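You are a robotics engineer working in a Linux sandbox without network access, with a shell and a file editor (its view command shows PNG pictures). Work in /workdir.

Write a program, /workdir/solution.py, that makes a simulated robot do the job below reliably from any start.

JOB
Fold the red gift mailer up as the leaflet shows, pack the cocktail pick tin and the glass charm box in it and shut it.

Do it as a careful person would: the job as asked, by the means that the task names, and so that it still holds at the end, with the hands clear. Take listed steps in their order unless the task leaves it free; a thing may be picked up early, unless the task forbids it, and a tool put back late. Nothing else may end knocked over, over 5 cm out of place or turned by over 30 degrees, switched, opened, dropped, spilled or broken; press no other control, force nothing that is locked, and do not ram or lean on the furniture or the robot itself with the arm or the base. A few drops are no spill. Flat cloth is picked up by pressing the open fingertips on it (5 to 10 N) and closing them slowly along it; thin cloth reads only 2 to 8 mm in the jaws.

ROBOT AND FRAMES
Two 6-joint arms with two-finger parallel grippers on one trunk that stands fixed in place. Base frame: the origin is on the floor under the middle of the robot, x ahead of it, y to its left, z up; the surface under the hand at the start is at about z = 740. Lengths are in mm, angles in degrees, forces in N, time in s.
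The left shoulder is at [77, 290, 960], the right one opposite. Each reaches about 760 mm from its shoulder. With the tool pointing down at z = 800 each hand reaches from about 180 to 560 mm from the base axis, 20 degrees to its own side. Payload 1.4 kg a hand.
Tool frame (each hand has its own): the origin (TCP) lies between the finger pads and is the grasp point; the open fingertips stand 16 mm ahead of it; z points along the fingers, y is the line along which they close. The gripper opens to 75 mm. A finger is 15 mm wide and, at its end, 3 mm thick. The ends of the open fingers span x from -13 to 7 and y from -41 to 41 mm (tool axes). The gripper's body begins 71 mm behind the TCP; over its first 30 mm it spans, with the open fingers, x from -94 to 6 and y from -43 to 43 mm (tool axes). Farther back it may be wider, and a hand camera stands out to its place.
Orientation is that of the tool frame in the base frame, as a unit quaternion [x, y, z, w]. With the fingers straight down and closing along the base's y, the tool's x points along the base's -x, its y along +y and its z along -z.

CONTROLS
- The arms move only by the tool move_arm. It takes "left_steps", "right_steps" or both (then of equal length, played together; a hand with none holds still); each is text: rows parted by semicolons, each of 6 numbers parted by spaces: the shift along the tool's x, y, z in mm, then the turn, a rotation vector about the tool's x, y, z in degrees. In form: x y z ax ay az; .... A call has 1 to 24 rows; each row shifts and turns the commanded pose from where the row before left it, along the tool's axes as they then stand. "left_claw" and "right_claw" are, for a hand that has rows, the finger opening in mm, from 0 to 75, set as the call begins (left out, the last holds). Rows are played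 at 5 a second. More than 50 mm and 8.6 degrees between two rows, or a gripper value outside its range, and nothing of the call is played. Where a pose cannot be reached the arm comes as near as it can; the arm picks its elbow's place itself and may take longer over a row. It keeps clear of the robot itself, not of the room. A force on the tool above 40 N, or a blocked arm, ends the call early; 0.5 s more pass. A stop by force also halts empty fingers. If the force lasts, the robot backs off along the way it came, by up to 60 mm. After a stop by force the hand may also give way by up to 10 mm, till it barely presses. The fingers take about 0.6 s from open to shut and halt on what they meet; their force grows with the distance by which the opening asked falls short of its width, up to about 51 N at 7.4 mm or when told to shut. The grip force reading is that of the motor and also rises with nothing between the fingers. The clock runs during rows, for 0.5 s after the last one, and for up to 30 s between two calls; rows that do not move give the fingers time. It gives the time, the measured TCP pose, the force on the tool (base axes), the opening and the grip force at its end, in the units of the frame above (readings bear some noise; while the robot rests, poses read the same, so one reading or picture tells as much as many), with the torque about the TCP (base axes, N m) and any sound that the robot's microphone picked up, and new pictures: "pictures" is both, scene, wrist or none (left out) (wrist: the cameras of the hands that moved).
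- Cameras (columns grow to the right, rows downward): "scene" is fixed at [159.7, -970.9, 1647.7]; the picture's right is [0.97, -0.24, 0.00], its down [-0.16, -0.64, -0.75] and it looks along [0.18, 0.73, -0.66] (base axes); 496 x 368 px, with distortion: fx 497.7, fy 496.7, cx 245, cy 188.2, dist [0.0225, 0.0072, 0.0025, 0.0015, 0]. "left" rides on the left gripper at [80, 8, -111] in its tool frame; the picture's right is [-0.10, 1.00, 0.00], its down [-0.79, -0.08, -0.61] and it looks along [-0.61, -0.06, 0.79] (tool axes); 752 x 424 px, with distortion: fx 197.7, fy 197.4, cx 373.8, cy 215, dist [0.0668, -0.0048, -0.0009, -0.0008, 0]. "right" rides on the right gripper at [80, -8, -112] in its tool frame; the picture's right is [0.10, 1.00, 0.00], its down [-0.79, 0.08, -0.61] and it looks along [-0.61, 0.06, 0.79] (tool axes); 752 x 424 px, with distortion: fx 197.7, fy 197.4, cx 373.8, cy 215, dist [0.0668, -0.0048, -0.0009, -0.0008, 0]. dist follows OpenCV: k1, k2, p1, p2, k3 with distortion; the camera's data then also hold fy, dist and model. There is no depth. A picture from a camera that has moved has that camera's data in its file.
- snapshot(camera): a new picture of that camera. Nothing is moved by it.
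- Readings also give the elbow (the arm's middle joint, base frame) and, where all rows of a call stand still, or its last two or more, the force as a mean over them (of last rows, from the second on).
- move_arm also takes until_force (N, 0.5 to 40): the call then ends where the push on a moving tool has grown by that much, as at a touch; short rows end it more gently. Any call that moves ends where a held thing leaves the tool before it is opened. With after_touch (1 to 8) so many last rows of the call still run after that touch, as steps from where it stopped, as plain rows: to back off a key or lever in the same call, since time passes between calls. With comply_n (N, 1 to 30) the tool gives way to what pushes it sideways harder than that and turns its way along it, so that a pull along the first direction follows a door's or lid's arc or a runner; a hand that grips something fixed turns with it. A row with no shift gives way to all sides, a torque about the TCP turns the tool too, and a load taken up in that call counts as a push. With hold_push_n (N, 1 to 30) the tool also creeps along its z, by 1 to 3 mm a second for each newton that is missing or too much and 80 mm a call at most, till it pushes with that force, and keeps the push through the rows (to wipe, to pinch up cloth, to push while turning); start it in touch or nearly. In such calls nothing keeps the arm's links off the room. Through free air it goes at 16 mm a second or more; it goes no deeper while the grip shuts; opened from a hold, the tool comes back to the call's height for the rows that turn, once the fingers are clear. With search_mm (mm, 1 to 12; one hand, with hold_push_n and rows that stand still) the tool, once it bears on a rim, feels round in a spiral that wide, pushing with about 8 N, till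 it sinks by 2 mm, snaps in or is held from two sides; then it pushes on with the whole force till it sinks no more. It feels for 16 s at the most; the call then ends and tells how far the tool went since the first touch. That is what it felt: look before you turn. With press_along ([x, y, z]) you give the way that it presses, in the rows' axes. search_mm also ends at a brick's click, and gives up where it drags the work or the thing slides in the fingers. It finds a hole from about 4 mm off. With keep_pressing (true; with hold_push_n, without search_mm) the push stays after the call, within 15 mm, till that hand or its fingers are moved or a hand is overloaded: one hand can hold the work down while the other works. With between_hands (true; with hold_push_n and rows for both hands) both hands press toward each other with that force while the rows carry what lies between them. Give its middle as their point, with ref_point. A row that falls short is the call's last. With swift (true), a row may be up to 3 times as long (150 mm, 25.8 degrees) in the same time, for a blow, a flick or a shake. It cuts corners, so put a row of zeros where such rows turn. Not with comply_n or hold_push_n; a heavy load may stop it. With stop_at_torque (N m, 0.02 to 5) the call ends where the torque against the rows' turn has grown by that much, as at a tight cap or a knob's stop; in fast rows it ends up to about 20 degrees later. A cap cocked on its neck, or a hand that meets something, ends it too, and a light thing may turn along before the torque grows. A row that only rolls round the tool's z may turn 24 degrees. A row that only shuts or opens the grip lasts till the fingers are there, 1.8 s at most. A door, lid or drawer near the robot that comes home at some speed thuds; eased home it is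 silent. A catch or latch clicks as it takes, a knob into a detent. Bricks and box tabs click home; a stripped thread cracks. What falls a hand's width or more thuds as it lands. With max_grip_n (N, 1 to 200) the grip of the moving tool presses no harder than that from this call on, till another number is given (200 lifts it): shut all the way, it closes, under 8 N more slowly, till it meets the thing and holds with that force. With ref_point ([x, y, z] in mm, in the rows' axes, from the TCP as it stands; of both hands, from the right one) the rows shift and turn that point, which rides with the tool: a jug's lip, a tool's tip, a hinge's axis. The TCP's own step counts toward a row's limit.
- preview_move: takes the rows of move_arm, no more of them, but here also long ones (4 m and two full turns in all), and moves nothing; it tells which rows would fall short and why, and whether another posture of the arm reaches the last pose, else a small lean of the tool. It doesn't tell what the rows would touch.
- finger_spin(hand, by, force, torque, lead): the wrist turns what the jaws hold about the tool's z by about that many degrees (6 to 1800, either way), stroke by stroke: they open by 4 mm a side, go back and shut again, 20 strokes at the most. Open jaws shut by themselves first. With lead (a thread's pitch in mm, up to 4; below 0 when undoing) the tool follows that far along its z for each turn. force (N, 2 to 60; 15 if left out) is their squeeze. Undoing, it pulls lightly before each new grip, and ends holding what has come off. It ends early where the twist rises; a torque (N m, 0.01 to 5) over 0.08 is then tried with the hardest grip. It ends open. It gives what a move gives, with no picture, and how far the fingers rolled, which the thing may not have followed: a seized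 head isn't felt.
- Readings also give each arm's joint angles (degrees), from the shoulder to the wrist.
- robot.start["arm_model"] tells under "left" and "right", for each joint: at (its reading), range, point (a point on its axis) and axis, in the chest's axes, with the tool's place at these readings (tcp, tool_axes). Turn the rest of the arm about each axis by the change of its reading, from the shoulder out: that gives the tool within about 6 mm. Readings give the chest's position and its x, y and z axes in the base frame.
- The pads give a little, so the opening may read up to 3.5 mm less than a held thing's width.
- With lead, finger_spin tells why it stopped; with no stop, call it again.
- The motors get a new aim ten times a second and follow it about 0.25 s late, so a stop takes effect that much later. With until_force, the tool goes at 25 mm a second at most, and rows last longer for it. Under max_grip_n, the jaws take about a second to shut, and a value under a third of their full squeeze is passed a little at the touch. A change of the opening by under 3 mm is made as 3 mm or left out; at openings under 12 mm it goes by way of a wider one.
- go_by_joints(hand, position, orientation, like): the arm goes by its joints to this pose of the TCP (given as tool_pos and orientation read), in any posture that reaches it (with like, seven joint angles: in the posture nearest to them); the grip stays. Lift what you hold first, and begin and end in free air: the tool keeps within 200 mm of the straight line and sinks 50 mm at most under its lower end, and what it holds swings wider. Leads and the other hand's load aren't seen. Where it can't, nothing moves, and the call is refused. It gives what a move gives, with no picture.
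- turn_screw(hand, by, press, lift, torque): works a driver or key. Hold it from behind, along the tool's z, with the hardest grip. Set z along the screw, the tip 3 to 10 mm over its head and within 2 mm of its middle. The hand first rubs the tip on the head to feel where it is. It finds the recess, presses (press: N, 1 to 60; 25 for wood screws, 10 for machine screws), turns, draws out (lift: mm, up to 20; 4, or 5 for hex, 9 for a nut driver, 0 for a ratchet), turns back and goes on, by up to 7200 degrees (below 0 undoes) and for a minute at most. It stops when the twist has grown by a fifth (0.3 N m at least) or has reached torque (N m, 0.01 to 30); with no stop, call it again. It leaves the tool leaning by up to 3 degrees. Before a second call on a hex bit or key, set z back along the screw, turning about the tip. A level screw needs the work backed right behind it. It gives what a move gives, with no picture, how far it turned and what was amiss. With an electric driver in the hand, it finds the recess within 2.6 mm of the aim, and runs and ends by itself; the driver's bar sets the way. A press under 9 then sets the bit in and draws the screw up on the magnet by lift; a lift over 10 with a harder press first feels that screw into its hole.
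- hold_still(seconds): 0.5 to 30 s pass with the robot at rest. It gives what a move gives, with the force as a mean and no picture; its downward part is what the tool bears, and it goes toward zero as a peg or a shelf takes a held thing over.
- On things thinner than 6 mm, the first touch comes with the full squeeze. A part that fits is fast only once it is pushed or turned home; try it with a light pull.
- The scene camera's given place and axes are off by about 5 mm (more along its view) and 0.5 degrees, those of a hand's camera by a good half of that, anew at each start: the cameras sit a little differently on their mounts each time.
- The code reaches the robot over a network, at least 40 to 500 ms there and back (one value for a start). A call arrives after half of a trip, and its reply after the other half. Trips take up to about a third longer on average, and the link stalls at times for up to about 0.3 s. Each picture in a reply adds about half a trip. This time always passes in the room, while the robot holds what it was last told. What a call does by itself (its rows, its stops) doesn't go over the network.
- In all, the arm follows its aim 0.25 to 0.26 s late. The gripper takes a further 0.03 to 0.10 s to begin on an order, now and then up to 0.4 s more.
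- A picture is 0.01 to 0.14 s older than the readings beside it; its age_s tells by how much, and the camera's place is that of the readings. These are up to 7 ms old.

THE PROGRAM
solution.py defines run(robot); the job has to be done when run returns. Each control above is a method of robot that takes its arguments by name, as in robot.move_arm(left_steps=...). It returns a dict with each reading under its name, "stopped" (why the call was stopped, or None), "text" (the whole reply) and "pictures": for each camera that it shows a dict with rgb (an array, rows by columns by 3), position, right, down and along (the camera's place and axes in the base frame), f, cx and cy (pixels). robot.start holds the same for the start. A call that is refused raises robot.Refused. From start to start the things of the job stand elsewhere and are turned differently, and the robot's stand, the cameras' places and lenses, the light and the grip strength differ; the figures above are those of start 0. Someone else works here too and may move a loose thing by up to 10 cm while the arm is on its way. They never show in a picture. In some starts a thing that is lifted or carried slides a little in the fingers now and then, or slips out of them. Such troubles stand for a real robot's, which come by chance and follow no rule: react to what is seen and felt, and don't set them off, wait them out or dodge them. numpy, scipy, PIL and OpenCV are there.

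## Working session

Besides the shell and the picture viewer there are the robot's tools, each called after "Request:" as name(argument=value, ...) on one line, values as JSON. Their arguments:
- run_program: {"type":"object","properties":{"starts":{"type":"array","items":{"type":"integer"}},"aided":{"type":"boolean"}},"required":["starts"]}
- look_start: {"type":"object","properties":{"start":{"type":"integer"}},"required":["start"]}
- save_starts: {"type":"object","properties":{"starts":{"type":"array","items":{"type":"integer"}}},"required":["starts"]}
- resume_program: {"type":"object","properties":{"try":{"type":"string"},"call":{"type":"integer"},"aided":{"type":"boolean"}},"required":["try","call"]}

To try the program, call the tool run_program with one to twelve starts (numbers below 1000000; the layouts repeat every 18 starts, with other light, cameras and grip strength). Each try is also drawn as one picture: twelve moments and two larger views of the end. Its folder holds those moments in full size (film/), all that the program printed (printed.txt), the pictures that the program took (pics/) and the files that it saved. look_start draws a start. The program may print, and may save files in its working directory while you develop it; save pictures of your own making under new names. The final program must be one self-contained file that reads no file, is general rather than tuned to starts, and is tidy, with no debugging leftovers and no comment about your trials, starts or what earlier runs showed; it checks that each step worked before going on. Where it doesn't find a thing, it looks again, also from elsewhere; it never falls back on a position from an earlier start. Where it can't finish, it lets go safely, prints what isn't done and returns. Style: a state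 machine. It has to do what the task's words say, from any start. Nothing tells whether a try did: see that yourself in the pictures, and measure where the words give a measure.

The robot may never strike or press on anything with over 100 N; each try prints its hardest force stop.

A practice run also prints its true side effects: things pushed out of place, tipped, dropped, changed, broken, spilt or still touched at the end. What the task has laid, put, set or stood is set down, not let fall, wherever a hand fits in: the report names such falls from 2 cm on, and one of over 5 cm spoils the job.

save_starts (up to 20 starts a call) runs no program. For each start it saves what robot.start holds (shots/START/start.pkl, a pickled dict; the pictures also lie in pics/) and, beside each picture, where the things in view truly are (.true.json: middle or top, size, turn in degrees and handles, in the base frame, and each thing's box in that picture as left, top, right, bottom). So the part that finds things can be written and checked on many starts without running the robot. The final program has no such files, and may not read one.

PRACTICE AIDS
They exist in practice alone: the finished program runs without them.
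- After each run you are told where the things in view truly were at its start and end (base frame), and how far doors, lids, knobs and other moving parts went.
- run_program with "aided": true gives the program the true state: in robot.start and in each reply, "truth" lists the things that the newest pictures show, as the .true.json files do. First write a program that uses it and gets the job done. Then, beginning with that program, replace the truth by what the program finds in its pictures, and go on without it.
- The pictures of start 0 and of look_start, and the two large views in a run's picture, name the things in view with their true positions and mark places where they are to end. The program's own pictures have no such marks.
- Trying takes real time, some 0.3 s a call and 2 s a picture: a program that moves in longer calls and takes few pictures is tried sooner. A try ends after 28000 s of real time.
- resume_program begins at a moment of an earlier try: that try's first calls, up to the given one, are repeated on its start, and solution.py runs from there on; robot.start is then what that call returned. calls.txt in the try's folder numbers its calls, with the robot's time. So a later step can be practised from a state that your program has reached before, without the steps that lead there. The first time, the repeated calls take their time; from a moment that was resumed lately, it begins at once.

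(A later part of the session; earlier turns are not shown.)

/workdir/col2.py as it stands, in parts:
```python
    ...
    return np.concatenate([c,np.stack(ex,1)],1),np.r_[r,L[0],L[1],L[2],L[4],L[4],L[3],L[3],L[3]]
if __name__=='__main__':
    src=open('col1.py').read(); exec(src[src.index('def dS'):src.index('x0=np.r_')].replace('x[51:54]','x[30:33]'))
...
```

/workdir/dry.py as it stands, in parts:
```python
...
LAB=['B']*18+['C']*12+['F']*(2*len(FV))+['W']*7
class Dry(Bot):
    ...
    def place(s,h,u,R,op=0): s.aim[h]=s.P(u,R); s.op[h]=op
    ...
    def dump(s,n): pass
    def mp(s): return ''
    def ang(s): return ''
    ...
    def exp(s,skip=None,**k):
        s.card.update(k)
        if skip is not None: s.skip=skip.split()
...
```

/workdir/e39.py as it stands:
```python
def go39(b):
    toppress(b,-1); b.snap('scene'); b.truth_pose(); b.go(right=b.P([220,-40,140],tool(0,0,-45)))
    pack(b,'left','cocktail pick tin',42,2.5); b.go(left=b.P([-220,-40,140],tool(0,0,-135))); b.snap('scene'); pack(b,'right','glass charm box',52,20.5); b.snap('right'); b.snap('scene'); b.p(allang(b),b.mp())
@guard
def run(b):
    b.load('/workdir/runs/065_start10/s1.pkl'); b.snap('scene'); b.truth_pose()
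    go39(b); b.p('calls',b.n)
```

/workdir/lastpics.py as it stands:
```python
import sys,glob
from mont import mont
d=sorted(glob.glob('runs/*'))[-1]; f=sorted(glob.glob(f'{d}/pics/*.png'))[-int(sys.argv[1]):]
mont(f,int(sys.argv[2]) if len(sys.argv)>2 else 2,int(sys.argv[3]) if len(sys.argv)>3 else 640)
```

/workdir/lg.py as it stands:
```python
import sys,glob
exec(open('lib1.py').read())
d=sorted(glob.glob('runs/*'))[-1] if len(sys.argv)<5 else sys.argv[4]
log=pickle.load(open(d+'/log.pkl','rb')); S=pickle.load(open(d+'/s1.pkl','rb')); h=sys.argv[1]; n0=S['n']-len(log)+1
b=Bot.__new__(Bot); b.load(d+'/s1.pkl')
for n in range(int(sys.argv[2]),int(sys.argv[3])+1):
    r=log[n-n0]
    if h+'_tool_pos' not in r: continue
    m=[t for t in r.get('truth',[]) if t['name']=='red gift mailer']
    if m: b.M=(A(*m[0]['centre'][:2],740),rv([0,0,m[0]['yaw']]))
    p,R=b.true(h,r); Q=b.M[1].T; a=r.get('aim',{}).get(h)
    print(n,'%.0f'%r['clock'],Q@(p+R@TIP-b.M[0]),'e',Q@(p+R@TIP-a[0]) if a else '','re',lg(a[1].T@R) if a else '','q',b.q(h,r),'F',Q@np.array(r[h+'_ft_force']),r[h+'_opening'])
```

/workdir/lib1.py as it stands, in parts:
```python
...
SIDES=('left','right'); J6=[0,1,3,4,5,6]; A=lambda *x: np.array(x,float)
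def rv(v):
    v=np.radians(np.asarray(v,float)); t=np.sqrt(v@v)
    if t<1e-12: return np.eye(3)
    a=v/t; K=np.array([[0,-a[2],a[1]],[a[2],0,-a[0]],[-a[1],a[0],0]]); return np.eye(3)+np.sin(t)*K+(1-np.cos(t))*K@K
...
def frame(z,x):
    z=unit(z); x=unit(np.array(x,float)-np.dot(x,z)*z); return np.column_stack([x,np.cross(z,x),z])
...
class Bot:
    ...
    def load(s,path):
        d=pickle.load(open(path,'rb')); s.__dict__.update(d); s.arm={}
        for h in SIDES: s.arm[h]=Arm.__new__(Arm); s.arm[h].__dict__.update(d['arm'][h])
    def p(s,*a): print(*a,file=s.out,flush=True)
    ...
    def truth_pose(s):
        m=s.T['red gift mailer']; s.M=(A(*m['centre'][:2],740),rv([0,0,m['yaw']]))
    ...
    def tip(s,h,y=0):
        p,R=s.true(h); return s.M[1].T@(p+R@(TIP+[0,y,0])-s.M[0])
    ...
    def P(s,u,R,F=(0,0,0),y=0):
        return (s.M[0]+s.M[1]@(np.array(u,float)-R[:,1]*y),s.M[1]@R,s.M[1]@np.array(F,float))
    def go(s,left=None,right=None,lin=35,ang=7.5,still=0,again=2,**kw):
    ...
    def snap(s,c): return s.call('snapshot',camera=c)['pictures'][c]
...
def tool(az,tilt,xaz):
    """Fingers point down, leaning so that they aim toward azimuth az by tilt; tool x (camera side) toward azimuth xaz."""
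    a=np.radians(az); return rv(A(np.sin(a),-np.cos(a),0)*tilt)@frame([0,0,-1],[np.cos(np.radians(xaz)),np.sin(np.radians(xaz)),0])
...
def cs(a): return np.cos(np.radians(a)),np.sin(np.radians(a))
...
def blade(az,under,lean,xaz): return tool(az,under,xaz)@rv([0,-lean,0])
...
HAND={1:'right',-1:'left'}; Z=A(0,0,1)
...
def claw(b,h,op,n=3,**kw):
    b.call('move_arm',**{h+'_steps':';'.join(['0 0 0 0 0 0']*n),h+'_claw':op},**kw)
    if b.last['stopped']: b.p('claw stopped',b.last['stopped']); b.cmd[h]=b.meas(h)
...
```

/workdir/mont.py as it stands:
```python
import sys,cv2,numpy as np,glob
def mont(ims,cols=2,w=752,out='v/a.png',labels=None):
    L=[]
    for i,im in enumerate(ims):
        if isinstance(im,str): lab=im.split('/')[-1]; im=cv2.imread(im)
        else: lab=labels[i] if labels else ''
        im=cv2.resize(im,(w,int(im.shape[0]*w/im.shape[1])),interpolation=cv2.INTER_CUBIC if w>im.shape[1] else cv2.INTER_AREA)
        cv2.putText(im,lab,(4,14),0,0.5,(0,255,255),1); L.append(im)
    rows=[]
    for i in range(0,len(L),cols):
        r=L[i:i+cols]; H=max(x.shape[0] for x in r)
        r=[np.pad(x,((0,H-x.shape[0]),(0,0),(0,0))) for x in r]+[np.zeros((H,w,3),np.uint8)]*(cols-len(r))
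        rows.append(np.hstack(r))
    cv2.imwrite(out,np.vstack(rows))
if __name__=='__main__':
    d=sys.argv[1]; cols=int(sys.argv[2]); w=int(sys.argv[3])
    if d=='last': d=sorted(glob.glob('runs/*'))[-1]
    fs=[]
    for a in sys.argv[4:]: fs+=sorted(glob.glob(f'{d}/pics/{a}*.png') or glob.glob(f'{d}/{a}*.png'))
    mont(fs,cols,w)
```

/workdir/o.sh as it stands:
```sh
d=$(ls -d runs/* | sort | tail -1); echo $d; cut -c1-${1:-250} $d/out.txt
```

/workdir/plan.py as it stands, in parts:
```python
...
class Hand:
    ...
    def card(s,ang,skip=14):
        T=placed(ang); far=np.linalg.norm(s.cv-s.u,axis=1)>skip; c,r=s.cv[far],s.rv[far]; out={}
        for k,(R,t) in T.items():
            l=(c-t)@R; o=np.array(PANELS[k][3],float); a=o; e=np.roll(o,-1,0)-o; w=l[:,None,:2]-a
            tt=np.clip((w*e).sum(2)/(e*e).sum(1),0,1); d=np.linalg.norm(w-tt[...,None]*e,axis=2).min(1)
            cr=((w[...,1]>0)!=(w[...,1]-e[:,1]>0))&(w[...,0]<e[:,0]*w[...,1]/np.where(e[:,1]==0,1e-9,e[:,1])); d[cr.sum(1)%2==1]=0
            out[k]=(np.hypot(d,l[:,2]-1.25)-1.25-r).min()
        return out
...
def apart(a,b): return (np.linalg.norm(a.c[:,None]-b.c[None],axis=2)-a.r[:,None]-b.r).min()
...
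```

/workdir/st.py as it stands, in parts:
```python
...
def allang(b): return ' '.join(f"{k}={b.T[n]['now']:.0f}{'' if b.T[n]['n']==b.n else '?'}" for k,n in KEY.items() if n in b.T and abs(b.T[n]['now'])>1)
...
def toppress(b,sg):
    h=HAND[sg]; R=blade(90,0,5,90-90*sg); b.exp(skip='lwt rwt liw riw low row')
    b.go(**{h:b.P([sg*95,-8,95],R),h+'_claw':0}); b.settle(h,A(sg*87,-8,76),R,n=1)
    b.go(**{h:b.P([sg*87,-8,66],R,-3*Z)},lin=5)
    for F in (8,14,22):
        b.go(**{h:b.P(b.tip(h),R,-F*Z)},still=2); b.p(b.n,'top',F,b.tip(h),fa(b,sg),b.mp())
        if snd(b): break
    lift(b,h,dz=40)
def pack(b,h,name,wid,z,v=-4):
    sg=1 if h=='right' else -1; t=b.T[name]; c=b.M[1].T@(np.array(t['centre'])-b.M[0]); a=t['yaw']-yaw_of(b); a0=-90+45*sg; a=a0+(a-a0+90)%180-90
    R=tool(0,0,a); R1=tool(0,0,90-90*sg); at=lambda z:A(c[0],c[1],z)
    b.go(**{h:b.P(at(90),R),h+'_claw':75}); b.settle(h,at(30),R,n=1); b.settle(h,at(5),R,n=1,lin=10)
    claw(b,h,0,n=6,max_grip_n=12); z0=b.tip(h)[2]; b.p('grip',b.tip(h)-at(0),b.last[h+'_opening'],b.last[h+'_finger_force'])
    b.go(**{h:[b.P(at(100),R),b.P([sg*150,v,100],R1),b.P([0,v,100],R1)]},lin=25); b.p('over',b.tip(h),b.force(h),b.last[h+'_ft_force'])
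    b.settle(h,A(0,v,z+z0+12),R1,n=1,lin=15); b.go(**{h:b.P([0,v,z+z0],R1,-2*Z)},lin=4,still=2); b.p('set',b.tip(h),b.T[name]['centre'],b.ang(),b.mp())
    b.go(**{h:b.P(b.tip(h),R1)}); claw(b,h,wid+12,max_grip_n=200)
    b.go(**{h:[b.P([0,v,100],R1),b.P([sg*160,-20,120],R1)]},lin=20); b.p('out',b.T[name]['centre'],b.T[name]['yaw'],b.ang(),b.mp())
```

View /workdir/v/a.png

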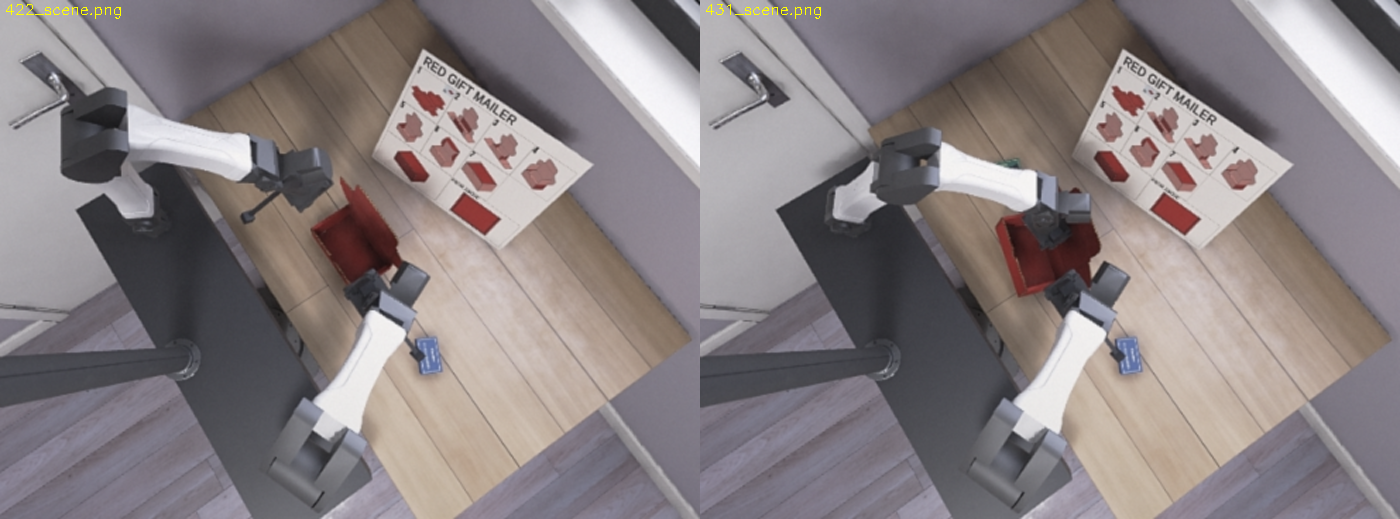

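```bash
cd /workdir; python3 lg.py left 0 8 | cut -c1-230; cat > t12.py <<'E'
exec(open('dry.py').read()); exec(compile(open('e39.py').read(),'e','exec'))
def fa(*b): return ''
def snd(b): return []
b=Dry(412,11,fw=90,bw=88,lfe=90,rfe=90,lbe=90,rbe=90,low=90,row=90,lwt=90,rwt=90,liw=90,riw=90); b.place('left',[-150,-30,110],blade(0,0,24,270),30); b.place('right',[150,-55,120],blade(90,0,24,0),24)
b.T={'cocktail pick tin':dict(centre=[423,274,749],yaw=-23),'glass charm box':dict(centre=[423,-311,750],yaw=-116)}
go39(b)
E
python3 t12.py
```

```text
1 toppress:146<go39:2 lB:tf=11@8/13
2 toppress:146<go39:2 lW:tf=5@1/1
3 toppress:147<go39:2 lW:tf=-5@2/2
4 toppress:149<go39:2 lW:tf=-5@0/2
5 toppress:149<go39:2 lW:tf=-5@0/3
6 toppress:149<go39:2 lW:tf=-5@0/4
7 lift:282<toppress:151<go39:2 lW:tf=-5@0/11
9 pack:155<go39:3 lF:l=-1@1/9 lF:tf=-4@1/9 lF:llw=-3@2/9 lB:tf=-2@3/9
11 pack:155<go39:3 l:table=6@3/3
12 pack:157<go39:3 lB:tf=10@12/19 apart=14@19/19
13 pack:158<go39:3 apart=14@0/6 lW:tf=-12@6/6 lW:l=-1@6/6 lW:rlw=8@6/6
14 pack:158<go39:3 lW:l=-10@3/3 lW:tf=-12@3/3 lW:rlw=-3@3/3 apart=20@1/3
15 pack:159<go39:3 lW:l=-10@0/1 lW:tf=-12@0/1 lW:rlw=-3@0/1
16 pack:160<go39:3 lW:l=-10@0/14 lW:tf=-12@0/14 lW:rlw=-3@0/14 apart=14@5/14
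21 pack:157<go39:3 rJ4=12@17/17 apart=16@17/17
22 pack:158<go39:3 rJ4=12@0/5 apart=16@0/5 rW:tf=-7@5/5
23 pack:158<go39:3 rW:tf=-9@3/3 apart=18@0/3 rW:l=5@3/3
24 pack:159<go39:3 rW:l=5@0/1 rW:tf=-9@0/1 apart=19@0/1
25 pack:160<go39:3 rW:l=5@0/13 rW:tf=-9@0/13 apart=16@4/13 rJ4=12@4/13Traceback (most recent call last):
  File "/workdir/lg.py", line 7, in <module>
    r=log[n-n0]
      ~~~^^^^^^
IndexError: list index out of range
```

```bash
cd /workdir; cat > t14.py <<'E'
exec(open('dry.py').read())
base=dict(fw=90,bw=88,lfe=90,rfe=90,lbe=90,rbe=90,low=90,row=90,lwt=90,rwt=90,liw=90,riw=90)
def rep(x,card,skip=()):
    o=[f'J{x.j}={x.jm:.0f}']; cv,r=x.cv,x.rv
    for part in 'FBCW':
        m=np.array([l==part for l in LAB]); x.cv,x.rv=cv[m],r[m]; c={k:v for k,v in x.card(card,skip=20).items() if not(part=='F' and k in skip)}; k=min(c,key=c.get)
        if c[k]<25: o.append(f'{part}:{k}{c[k]:.0f}')
    x.cv,x.rv=cv,r; return ' '.join(o)
if __name__=='__main__':
  for un in (0,5):
    for le in (0,15,25,35,45):
        print(un,le,'|',' | '.join(rep(Hand('left',[u,0,z],blade(90,un,le,180),op,X=400),base,('base',)) for u,z,op in((0,7,50),(-15,7,50),(0,25,60),(-15,25,60))))
  print('top press')
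  for un,le,xaz in ((12,5,180),(15,15,180),(10,25,180),(0,35,180),(0,20,270),(0,24,240),(0,10,270)):
    print(un,le,xaz,' | '.join(rep(Hand('left',[-87,v,66],blade(90,un,le,xaz),0,X=400),base,('lwt','liw','low','lfe','lbe')) for v in (-25,-8)))
E
python3 t14.py
```

```text
0 0 | J4=33 F:rlw7 B:l15 W:tf-13 | J4=35 F:l7 B:l15 W:tf-23 | J4=30 F:rlw3 B:l15 W:tf-12 | J4=32 F:l3 B:l15 W:tf-23
0 15 | J4=52 F:l7 B:l15 W:tf-25 | J4=53 F:l7 B:l15 W:tf-26 | J4=49 F:l3 B:l15 W:tf-24 | J4=50 F:l3 B:l15 W:tf-25
0 25 | J4=64 F:l7 B:l15 W:tf-26 | J4=64 F:l7 B:l15 W:tf-27 | J4=61 F:l2 B:l15 W:tf-25 | J4=61 F:l2 B:l15 W:tf-26
0 35 | J5=60 F:fw4 B:l14 C:low21 W:tf-26 | J5=59 F:fw4 B:l14 C:low25 W:tf-28 | J5=60 F:l2 B:l15 W:tf-26 | J5=59 F:l2 B:l15 W:tf-27
0 45 | J5=50 F:fw4 B:lwt13 C:lwt10 W:tf-26 | J5=50 F:fw4 B:lwt3 C:lwt15 W:tf-27 | J5=50 F:l2 B:l14 C:low25 W:tf-26 | J5=50 F:l2 B:l14 W:tf-25
5 0 | J4=40 F:fw3 B:l23 W:tf1 | J4=42 F:fw3 B:l23 W:tf-6 | J4=37 F:fw5 B:l24 W:tf1 | J4=40 F:fw5 B:l24 W:tf-5
5 15 | J4=59 F:fw2 B:l23 W:tf-6 | J4=60 F:fw2 B:l23 W:tf-8 | J4=56 F:fw4 B:l24 W:tf-6 | J4=57 F:fw4 B:l24 W:tf-7
5 25 | J6=69 F:fw1 B:fw20 W:tf-7 | J6=67 F:fw1 B:fw20 W:tf-9 | J4=68 F:fw4 B:l23 W:tf-6 | J6=67 F:fw4 B:l23 W:tf-8
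5 35 | J5=63 F:fw-1 B:fw14 C:low21 W:tf-9 | J5=62 F:fw-1 B:fw14 C:low25 W:tf-10 | J5=63 F:fw1 B:l22 W:tf-8 | J5=62 F:fw1 B:l22 W:tf-9
5 45 | J5=53 F:fw-1 B:fw8 C:lwt10 W:tf-10 | J5=52 F:fw-1 B:lwt-0 C:low15 W:tf-11 | J5=53 F:fw-2 B:fw21 C:low24 W:tf-9 | J5=52 F:fw-2 B:lwt17 W:tf-10
top press
12 5 180 J4=57 | J4=56
15 15 180 J3=55 F:fw24 | J3=58
10 25 180 J3=53 | J3=57
0 35 180 J5=56 | J6=56 B:llw25
0 20 270 J4=61 F:l23 | J4=60 F:l6 B:tf13 W:tf24
0 24 240 J3=56 F:fw23 | J3=60 F:l9 B:tf18
0 10 270 J4=49 F:llw6 B:tf9 W:tf6 | J4=47 F:llw-2 B:tf-8 W:tf2
```

```bash
cd /workdir; python3 - <<'E'
s=open('st.py').read()
s=s.replace("R=blade(90,0,5,90-90*sg); b.exp(skip='lwt rwt","R=blade(90,12,5,90-90*sg); b.exp(skip='lwt rwt")
s=s.replace("R1=tool(0,0,90-90*sg); at=","R1=blade(90,12,0,90-90*sg); at=")
s=s.replace("b.go(**{h:b.P(at(90),R),h+'_claw':75})","b.go(**{h:[b.P([sg*190,-30,120],R1),b.P(at(90),R)],h+'_claw':75})")
s=s.replace("b.go(**{h:b.P([0,v,z+z0],R1,-2*Z)}","b.go(**{h:b.P([0,v,z+z0+wid*.1],R1,-2*Z)}").replace("b.P([sg*150,v,100],R1),b.P([0,v,100],R1)]","b.P([sg*150,-10,100],R1),b.P([0,v-16,100],R1),b.P([0,v-8,60],R1)]").replace("claw(b,h,wid+12,max","claw(b,h,wid+8,max").replace("{h:[b.P([0,v,100],R1),b.P([sg*160","{h:[b.P([0,v-16,100],R1),b.P([sg*160")
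open('st.py','w').write(s)
E
cat > e39.py <<'E'
def go39(b):
    b.go(right=b.P([290,-40,140],tool(0,0,-45))); toppress(b,-1); b.snap('scene'); b.truth_pose()
    pack(b,'left','cocktail pick tin',42,2.5,12); b.go(left=b.P([-290,-40,140],tool(0,0,-135))); b.snap('scene'); pack(b,'right','glass charm box',52,20.5,8); b.snap('right'); b.snap('scene'); b.p(allang(b),b.mp())
@guard
def run(b):
    b.load('/workdir/runs/065_start10/s1.pkl'); b.snap('scene'); b.truth_pose()
    go39(b); b.p('calls',b.n)
E
python3 t12.py; cat lg.py
```

```text
11 pack:155<go39:3 l:table=6@3/3
13 pack:158<go39:3 lW:tf=9@3/3
14 pack:158<go39:3 lW:tf=9@2/2
15 pack:159<go39:3 lW:tf=9@0/1
16 pack:160<go39:3 lW:tf=9@0/14
import sys,glob
exec(open('lib1.py').read())
d=sorted(glob.glob('runs/*'))[-1] if len(sys.argv)<5 else sys.argv[4]
log=pickle.load(open(d+'/log.pkl','rb')); S=pickle.load(open(d+'/s1.pkl','rb')); h=sys.argv[1]; n0=S['n']-len(log)+1
b=Bot.__new__(Bot); b.load(d+'/s1.pkl')
for n in range(int(sys.argv[2]),int(sys.argv[3])+1):
    r=log[n-n0]
    if h+'_tool_pos' not in r: continue
    m=[t for t in r.get('truth',[]) if t['name']=='red gift mailer']
    if m: b.M=(A(*m[0]['centre'][:2],740),rv([0,0,m[0]['yaw']]))
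    p,R=b.true(h,r); Q=b.M[1].T; a=r.get('aim',{}).get(h)
    print(n,'%.0f'%r['clock'],Q@(p+R@TIP-b.M[0]),'e',Q@(p+R@TIP-a[0]) if a else '','re',lg(a[1].T@R) if a else '','q',b.q(h,r),'F',Q@np.array(r[h+'_ft_force']),r[h+'_opening'])
```

```bash
cd /workdir; cat lib1.py st.py e39.py > solution.py
```

```text
(no output)
```

Request:
resume_program(try="runs/065_start10", call=353, aided=true)

```text
start 10: the program ran to its end; ended at 709 s after 41 calls; force stops 0; side effects: none; picture: runs/067_start10/film.png
truly, at the start (base frame, mm): red gift mailer middle [364.0, 6.0, 741.0], turned -83.0 degrees; cocktail pick tin middle [413.0, 258.0, 749.0], turned -40.0 degrees; red gift mailer inside top [368.0, 6.0, 743.0], turned -83.0 degrees; glass charm box middle [423.0, -311.0, 750.0], turned -116.0 degrees; red gift mailer left wall top middle [344.0, 165.0, 741.0], turned to 0.0 degrees (shut 90.0, open 0.0); red gift mailer left inner wall middle [340.0, 199.0, 741.0], turned to 0.0 degrees (shut 90.0, open 0.0); red gift mailer right front ear middle [293.0, -119.0, 741.0], turned to -0.0 degrees (shut 90.0, open 0.0); red gift mailer left outer wall middle [349.0, 130.0, 741.0], turned to -0.0 degrees (shut 90.0, open 0.0); red gift mailer right outer wall middle [380.0, -118.0, 741.0], turned to -0.0 degrees (shut 90.0, open 0.0); red gift mailer right wall top middle [384.0, -153.0, 741.0], turned to 0.0 degrees (shut 90.0, open 0.0); red gift mailer right inner wall middle [389.0, -187.0, 741.0], turned to 0.0 degrees (shut 90.0, open 0.0); red gift mailer left back ear middle [436.0, 131.0, 741.0], turned to 0.0 degrees (shut 90.0, open 0.0); red gift mailer left front ear middle [264.0, 109.0, 741.0], turned to -0.0 degrees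 (shut 90.0, open 0.0); red gift mailer front wall middle [277.0, -5.0, 741.0], turned to 0.0 degrees (shut 90.0, open 0.0); red gift mailer right back ear middle [465.0, -97.0, 741.0], turned to 0.0 degrees (shut 90.0, open 0.0); red gift mailer left lid wing middle [525.0, 132.0, 741.0], turned to 0.0 degrees (shut 90.0, open 0.0)
truly, at the end (base frame, mm): red gift mailer middle [411.0, 11.0, 741.0], turned -89.0 degrees; cocktail pick tin middle [419.0, 5.0, 752.0], turned -90.0 degrees; red gift mailer inside top [415.0, 11.0, 743.0], turned -89.0 degrees; glass charm box middle [427.0, 12.0, 771.0], turned -91.0 degrees; red gift mailer right lid wing middle [468.0, -94.0, 860.0], turned to 0.6 degrees (shut 90.0, open 0.0); red gift mailer right wall top middle [412.0, -79.0, 805.0], turned to 87.2 degrees (shut 90.0, open 0.0); red gift mailer right outer wall middle [412.0, -83.0, 773.0], turned to 89.6 degrees (shut 90.0, open 0.0); red gift mailer right inner wall middle [412.0, -75.0, 774.0], turned to 92.2 degrees (shut 90.0, open 0.0); red gift mailer right back ear middle [443.0, -79.0, 772.0], turned to 89.5 degrees (shut 90.0, open 0.0); red gift mailer lid middle [467.0, 11.0, 859.0], turned to 1.5 degrees (shut 90.0, open 0.0); red gift mailer tuck flap middle [466.0, 11.0, 942.0], turned to -0.8 degrees (shut 90.0, open 0.0); red gift mailer front wall middle [355.0, 10.0, 773.0], turned to 90.6 degrees (shut 90.0, open 0.0); red gift mailer back wall middle [467.0, 11.0, 773.0], turned to 89.5 degrees (shut 90.0, open 0.0); red gift mailer left lid wing middle [466.0, 117.0, 860.0], turned to -1.4 degrees (shut 90.0, open 0.0); red gift mailer left wall top middle [410.0, 101.0, 804.0], turned to 93.4 degrees (shut 90.0, open 0.0); red gift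 mailer left outer wall middle [410.0, 104.0, 773.0], turned to 89.6 degrees (shut 90.0, open 0.0)
truly, parts that move: red gift mailer left wall top turns from 90 (shut) to 0 (open) degrees: 0 at the start, 0 to 94.5 on the way, 93.4 at the end; red gift mailer left inner wall turns from 90 (shut) to 0 (open) degrees: 0 at the start, 0 to 100.9 on the way, 85.9 at the end; red gift mailer right front ear turns from 90 (shut) to 0 (open) degrees: -0 at the start, -0 to -0 on the way, -0 at the end; red gift mailer left outer wall turns from 90 (shut) to 0 (open) degrees: -0 at the start, -0 to 90 on the way, 89.6 at the end; red gift mailer right outer wall turns from 90 (shut) to 0 (open) degrees: -0 at the start, -0 to 89.6 on the way, 89.6 at the end; red gift mailer right wall top turns from 90 (shut) to 0 (open) degrees: 0 at the start, 0 to 87.2 on the way, 87.2 at the end; red gift mailer right inner wall turns from 90 (shut) to 0 (open) degrees: 0 at the start, 0 to 92.2 on the way, 92.2 at the end; red gift mailer left back ear turns from 90 (shut) to 0 (open) degrees: 0 at the start, 0 to 89.6 on the way, 89.5 at the end
```

```bash
cd /workdir; sh o.sh 200; python3 lastpics.py 2 2 700
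```

```text
runs/067_start10
   >> ['heard: click, click']
362 top 8 [-82.2 -11.9  67.9] 89.3 89.6 80.4 98.9 tab (85.8 2.0) M(0 0 1 y0 t0)
363 top 14 [-81.6 -11.7  68.1] 89.3 89.6 82.1 97.2 tab (85.8 1.8) M(0 0 1 y0 t0)
364 top 22 [-80.9 -11.4  67.1] 89.4 90.0 94.5 85.9 tab (87.0 0.3) M(0 0 1 y0 t0)
grip [-0.1 -0.3  2.1] 41.7 15.6
over [ 5.5  0.  54.4] [-1.   1.7 -4. ] [-1.7, 0.3, 1.0]
set [ 3.4  8.5 11.9] [419.0, 5.0, 756.0] bw=89 fw=90 lbe=89 lfe=89 liw=85 low=89 lwt=93 l=0 rbe=89 riw=92 row=89 rwt=87 M(0 0 1 y0 t0)
out [419.0, 5.0, 752.0] -90.0 bw=89 fw=90 lbe=89 lfe=89 liw=85 llw=-1 low=89 lwt=93 l=1 rlw=0 rwt=87 tf=0 M(0 -1 1 y1 t0)
grip [-0.3 -1.8  2.8] 51.1 13.1
over [-2.1 -2.9 59.9] [ 1.   1.1 -2.5] [-1.5, -1.7, 1.3]
set [-2.5  9.5 31.2] [421.0, 9.0, 776.0] bw=89 fw=90 lbe=89 lfe=89 liw=85 low=89 lwt=93 l=1 rbe=89 riw=92 row=89 rwt=87 M(0 -1 1 y1 t0)
out [427.0, 12.0, 771.0] -91.0 bw=89 fw=90 llw=-1 low=89 lwt=93 l=1 rbe=89 riw=92 rlw=0 row=89 rwt=87 tf=0 M(0 -1 1 y1 t0)
fw=91 bw=90 l=2 lfe=90? lbe=90? low=90 lwt=93 liw=86? llw=-1 rfe=90? rbe=90 row=90 rwt=87 riw=92 M(0 -1 1 y1 t0)
calls 396
```

View /workdir/v/a.png

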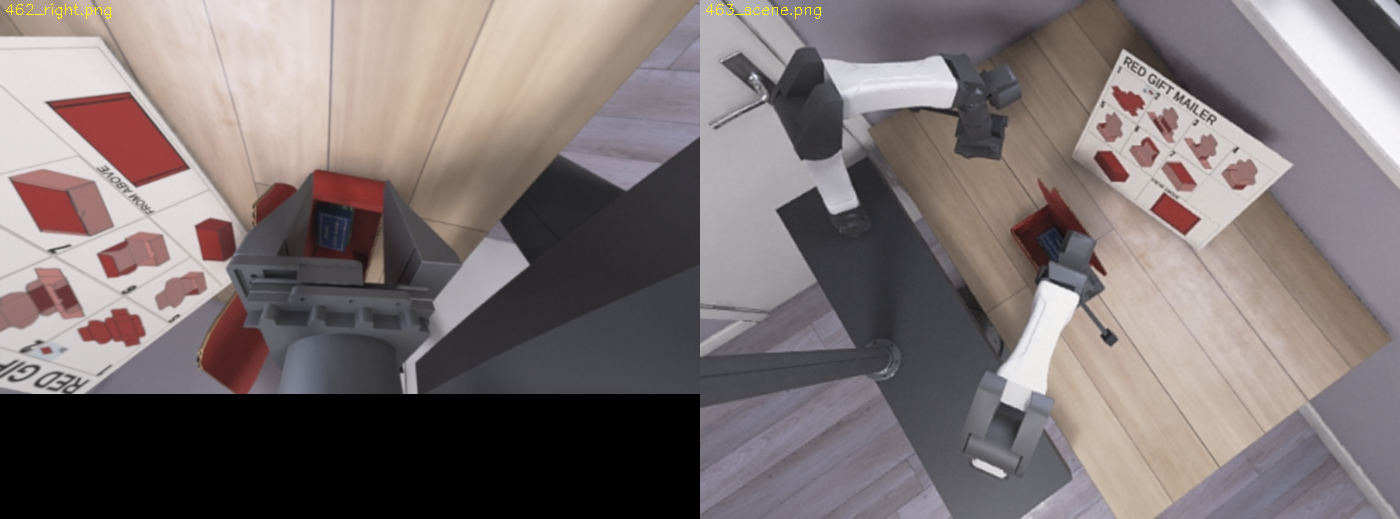

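```bash
cd /workdir; cat >> st.py <<'E'
def lidpt(l,s,u=0,off=0):
    c,sn=cs(l); return A(u,57,64.25)+s*A(0,-sn,c)+off*A(0,c,sn)
def wingpose(sg,a,l,r=34,s=64,lam=42,back=0):
    Q=rv([l,0,0])@rv([0,0,-sg*a]); c,sn=cs(lam); R=Q@frame([-sg*sn,0,-c],[sg*c,0,-sn])
    return lidpt(l,s,sg*82.3)+Q@A(sg*r,0,0)-back*R[:,2],R
def wings(b,top=95,L=36):
    def both(f): return {HAND[s]:f(s) for s in (1,-1)}
    def pr(t): b.p(b.n,t,*[b.M[1].T@(b.M[0]+b.M[1]@b.tip(h)-b.aim[h][0]) for h in SIDES],b.ang(),b.mp())
    b.exp(skip='llw rlw')
    b.go(**both(lambda s:[b.P([s*230,-20,170],wingpose(s,0,0)[1]),b.P(*wingpose(s,0,0,back=50))]),left_claw=36,right_claw=36)
    b.go(**both(lambda s:b.P(*wingpose(s,0,0))),lin=10); pr('on')
    b.go(**both(lambda s:b.P(*wingpose(s,0,0))),left_claw=0,right_claw=0,still=6,max_grip_n=25); pr('shut %s %s'%(b.last['left_opening'],b.last['right_opening']))
    for a in (30,60,top):
        b.exp(llw=a,rlw=a); b.go(**both(lambda s:[b.P(*wingpose(s,x,0),-3*Z) for x in (a-20,a-10,a)]),lin=8); pr('wing %d'%a)
    for l in (12,24,L):
        b.exp(l=l); b.go(**both(lambda s:[b.P(*wingpose(s,top,x,lam=42-x/8),-4*Z) for x in (l-6,l)]),lin=8); pr('lid %d'%l)
    b.dump('s0'); b.p('calls',b.n)
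    pose=lambda s,back:b.P(*wingpose(s,top,L,lam=42-L/8,back=back))
    b.go(left=pose(-1,0)); claw(b,'left',20,max_grip_n=200); pr('let')
    R=lambda l:blade(90,np.interp(l,[35,90],[-5,5]),35,180); pt=lambda l,off=2,u=-45:lidpt(l,70,u,off); b.exp(skip='llw rlw l')
    b.go(left=[pose(-1,45),b.P([-190,-25,150],blade(90,20,30,210)),b.P([-170,40,150],R(L)),b.P(pt(L,22,-110),R(L))],lin=25)
    b.go(left=[b.P(pt(L,22),R(L)),b.P(pt(L,5),R(L))],left_claw=0,lin=15); pr('behind')
    b.go(right=pose(1,0)); claw(b,'right',20,max_grip_n=200); pr('let')
    b.go(right=[pose(1,45),b.P([200,-50,150],blade(90,20,30,-30))],lin=25); pr('away')
    for l in (50,65,78,88):
        b.exp(l=l); b.go(left=[b.P(pt(x),R(x),-2.5*Z) for x in (l-7,l)],lin=8); pr('push %d'%l)
    b.go(left=b.P(pt(60,20),R(88)),lin=12); pr('rest')
E
cat > e40.py <<'E'
def go40(b):
    wings(b); b.snap('scene'); b.p(allang(b),b.mp())
@guard
def run(b):
    b.load('/workdir/runs/067_start10/s1.pkl'); b.snap('scene'); b.truth_pose()
    go40(b); b.p('calls',b.n)
E
cat > t12.py <<'E'
exec(open('dry.py').read()); exec(compile(open('e40.py').read(),'e','exec'))
def fa(*b): return ''
def snd(b): return []
b=Dry(411,11,fw=90,bw=90,lfe=90,rfe=90,lbe=90,rbe=90,low=90,row=90,lwt=90,rwt=90,liw=90,riw=90); b.place('left',[-290,-40,140],tool(0,0,-135),50); b.place('right',[160,-20,120],blade(90,12,0,0),60)
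go40(b)
E
python3 t12.py
```

```text
6 wings:174<go40:2 apart=1@6/6
7 wings:176<go40:2 lF:tf=-4@0/2 rF:tf=-4@0/2 apart=1@0/2
8 wings:176<go40:2 lF:tf=-4@1/2 lB:tf=11@0/2 rF:tf=-4@1/2 rB:tf=11@0/2 apart=4@0/2
9 wings:176<go40:2 lF:tf=-3@1/2 lB:tf=10@0/2 rF:tf=-3@1/2 rB:tf=10@0/2 apart=11@0/2
```

```bash
cd /workdir; cat > t15.py <<'E'
__name__='x'; exec(open('t14.py').read())
for X in (400,430):
 for a in (86,90):
  for lam,r,s in ((42,34,64),(48,36,60),(55,36,60)):
    o=[]
    for l,dl in ((0,0),(15,0),(30,0),(36,4)):
        H=[Hand(HAND[sg],*wingpose(sg,a,l,r,s,lam-dl),X=X) for sg in (1,-1)]
        o.append(f'l{l}: ap{apart(*H):.0f} p{H[0].plate:.0f} '+rep(H[0],dict(base,bw=90,l=l,rlw=a,llw=a),('rlw',)))
    print(X,a,lam,' | '.join(o))
E
python3 t15.py
```

```text
400 86 42 l0: ap44 p99 J3=55 F:tf16 | l15: ap49 p73 J3=37 F:tf16 | l30: ap67 p54 J3=24 F:tf16 | l36: ap68 p38 J3=23 F:tf9
400 86 48 l0: ap49 p89 J3=48 | l15: ap58 p74 J3=32 | l30: ap77 p21 J4=12 | l36: ap76 p4 J4=4 F:tf21
400 86 55 l0: ap57 p87 J3=41 | l15: ap72 p75 J3=26 | l30: ap81 p-14 J4=-10 | l36: ap80 p-31 J4=-18 F:rwt22
400 90 42 l0: ap23 p98 J3=57 F:tf15 | l15: ap28 p73 J3=39 F:tf15 | l30: ap45 p56 J3=26 F:tf15 | l36: ap49 p40 J3=24 F:tf8
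400 90 48 l0: ap25 p88 J3=50 | l15: ap34 p73 J3=34 | l30: ap60 p23 J4=15 | l36: ap65 p6 J4=7 F:tf19
400 90 55 l0: ap29 p86 J3=44 | l15: ap44 p77 J3=29 | l30: ap69 p-13 J4=-7 | l36: ap70 p-30 J4=-15 F:rwt22
430 86 42 l0: ap49 p128 J3=61 F:tf16 | l15: ap55 p104 J3=42 F:tf16 | l30: ap73 p63 J3=29 F:tf16 | l36: ap73 p47 J4=24 F:tf9
430 86 48 l0: ap55 p119 J3=54 | l15: ap65 p104 J3=36 | l30: ap77 p31 J4=13 | l36: ap76 p15 J4=6 F:tf21
430 86 55 l0: ap62 p117 J3=47 | l15: ap77 p85 J3=31 | l30: ap80 p0 J4=-7 | l36: ap79 p-13 J4=-14 F:rwt22
430 90 42 l0: ap29 p127 J3=63 F:tf15 | l15: ap35 p103 J3=44 F:tf15 | l30: ap52 p65 J3=30 F:tf15 | l36: ap56 p49 J4=26 F:tf8
430 90 48 l0: ap31 p118 J3=56 | l15: ap41 p104 J3=38 | l30: ap65 p33 J4=16 | l36: ap69 p17 J4=8 F:tf19
430 90 55 l0: ap36 p117 J3=49 | l15: ap51 p88 J3=33 | l30: ap69 p2 J4=-4 | l36: ap69 p-12 J4=-12 F:rwt22
```

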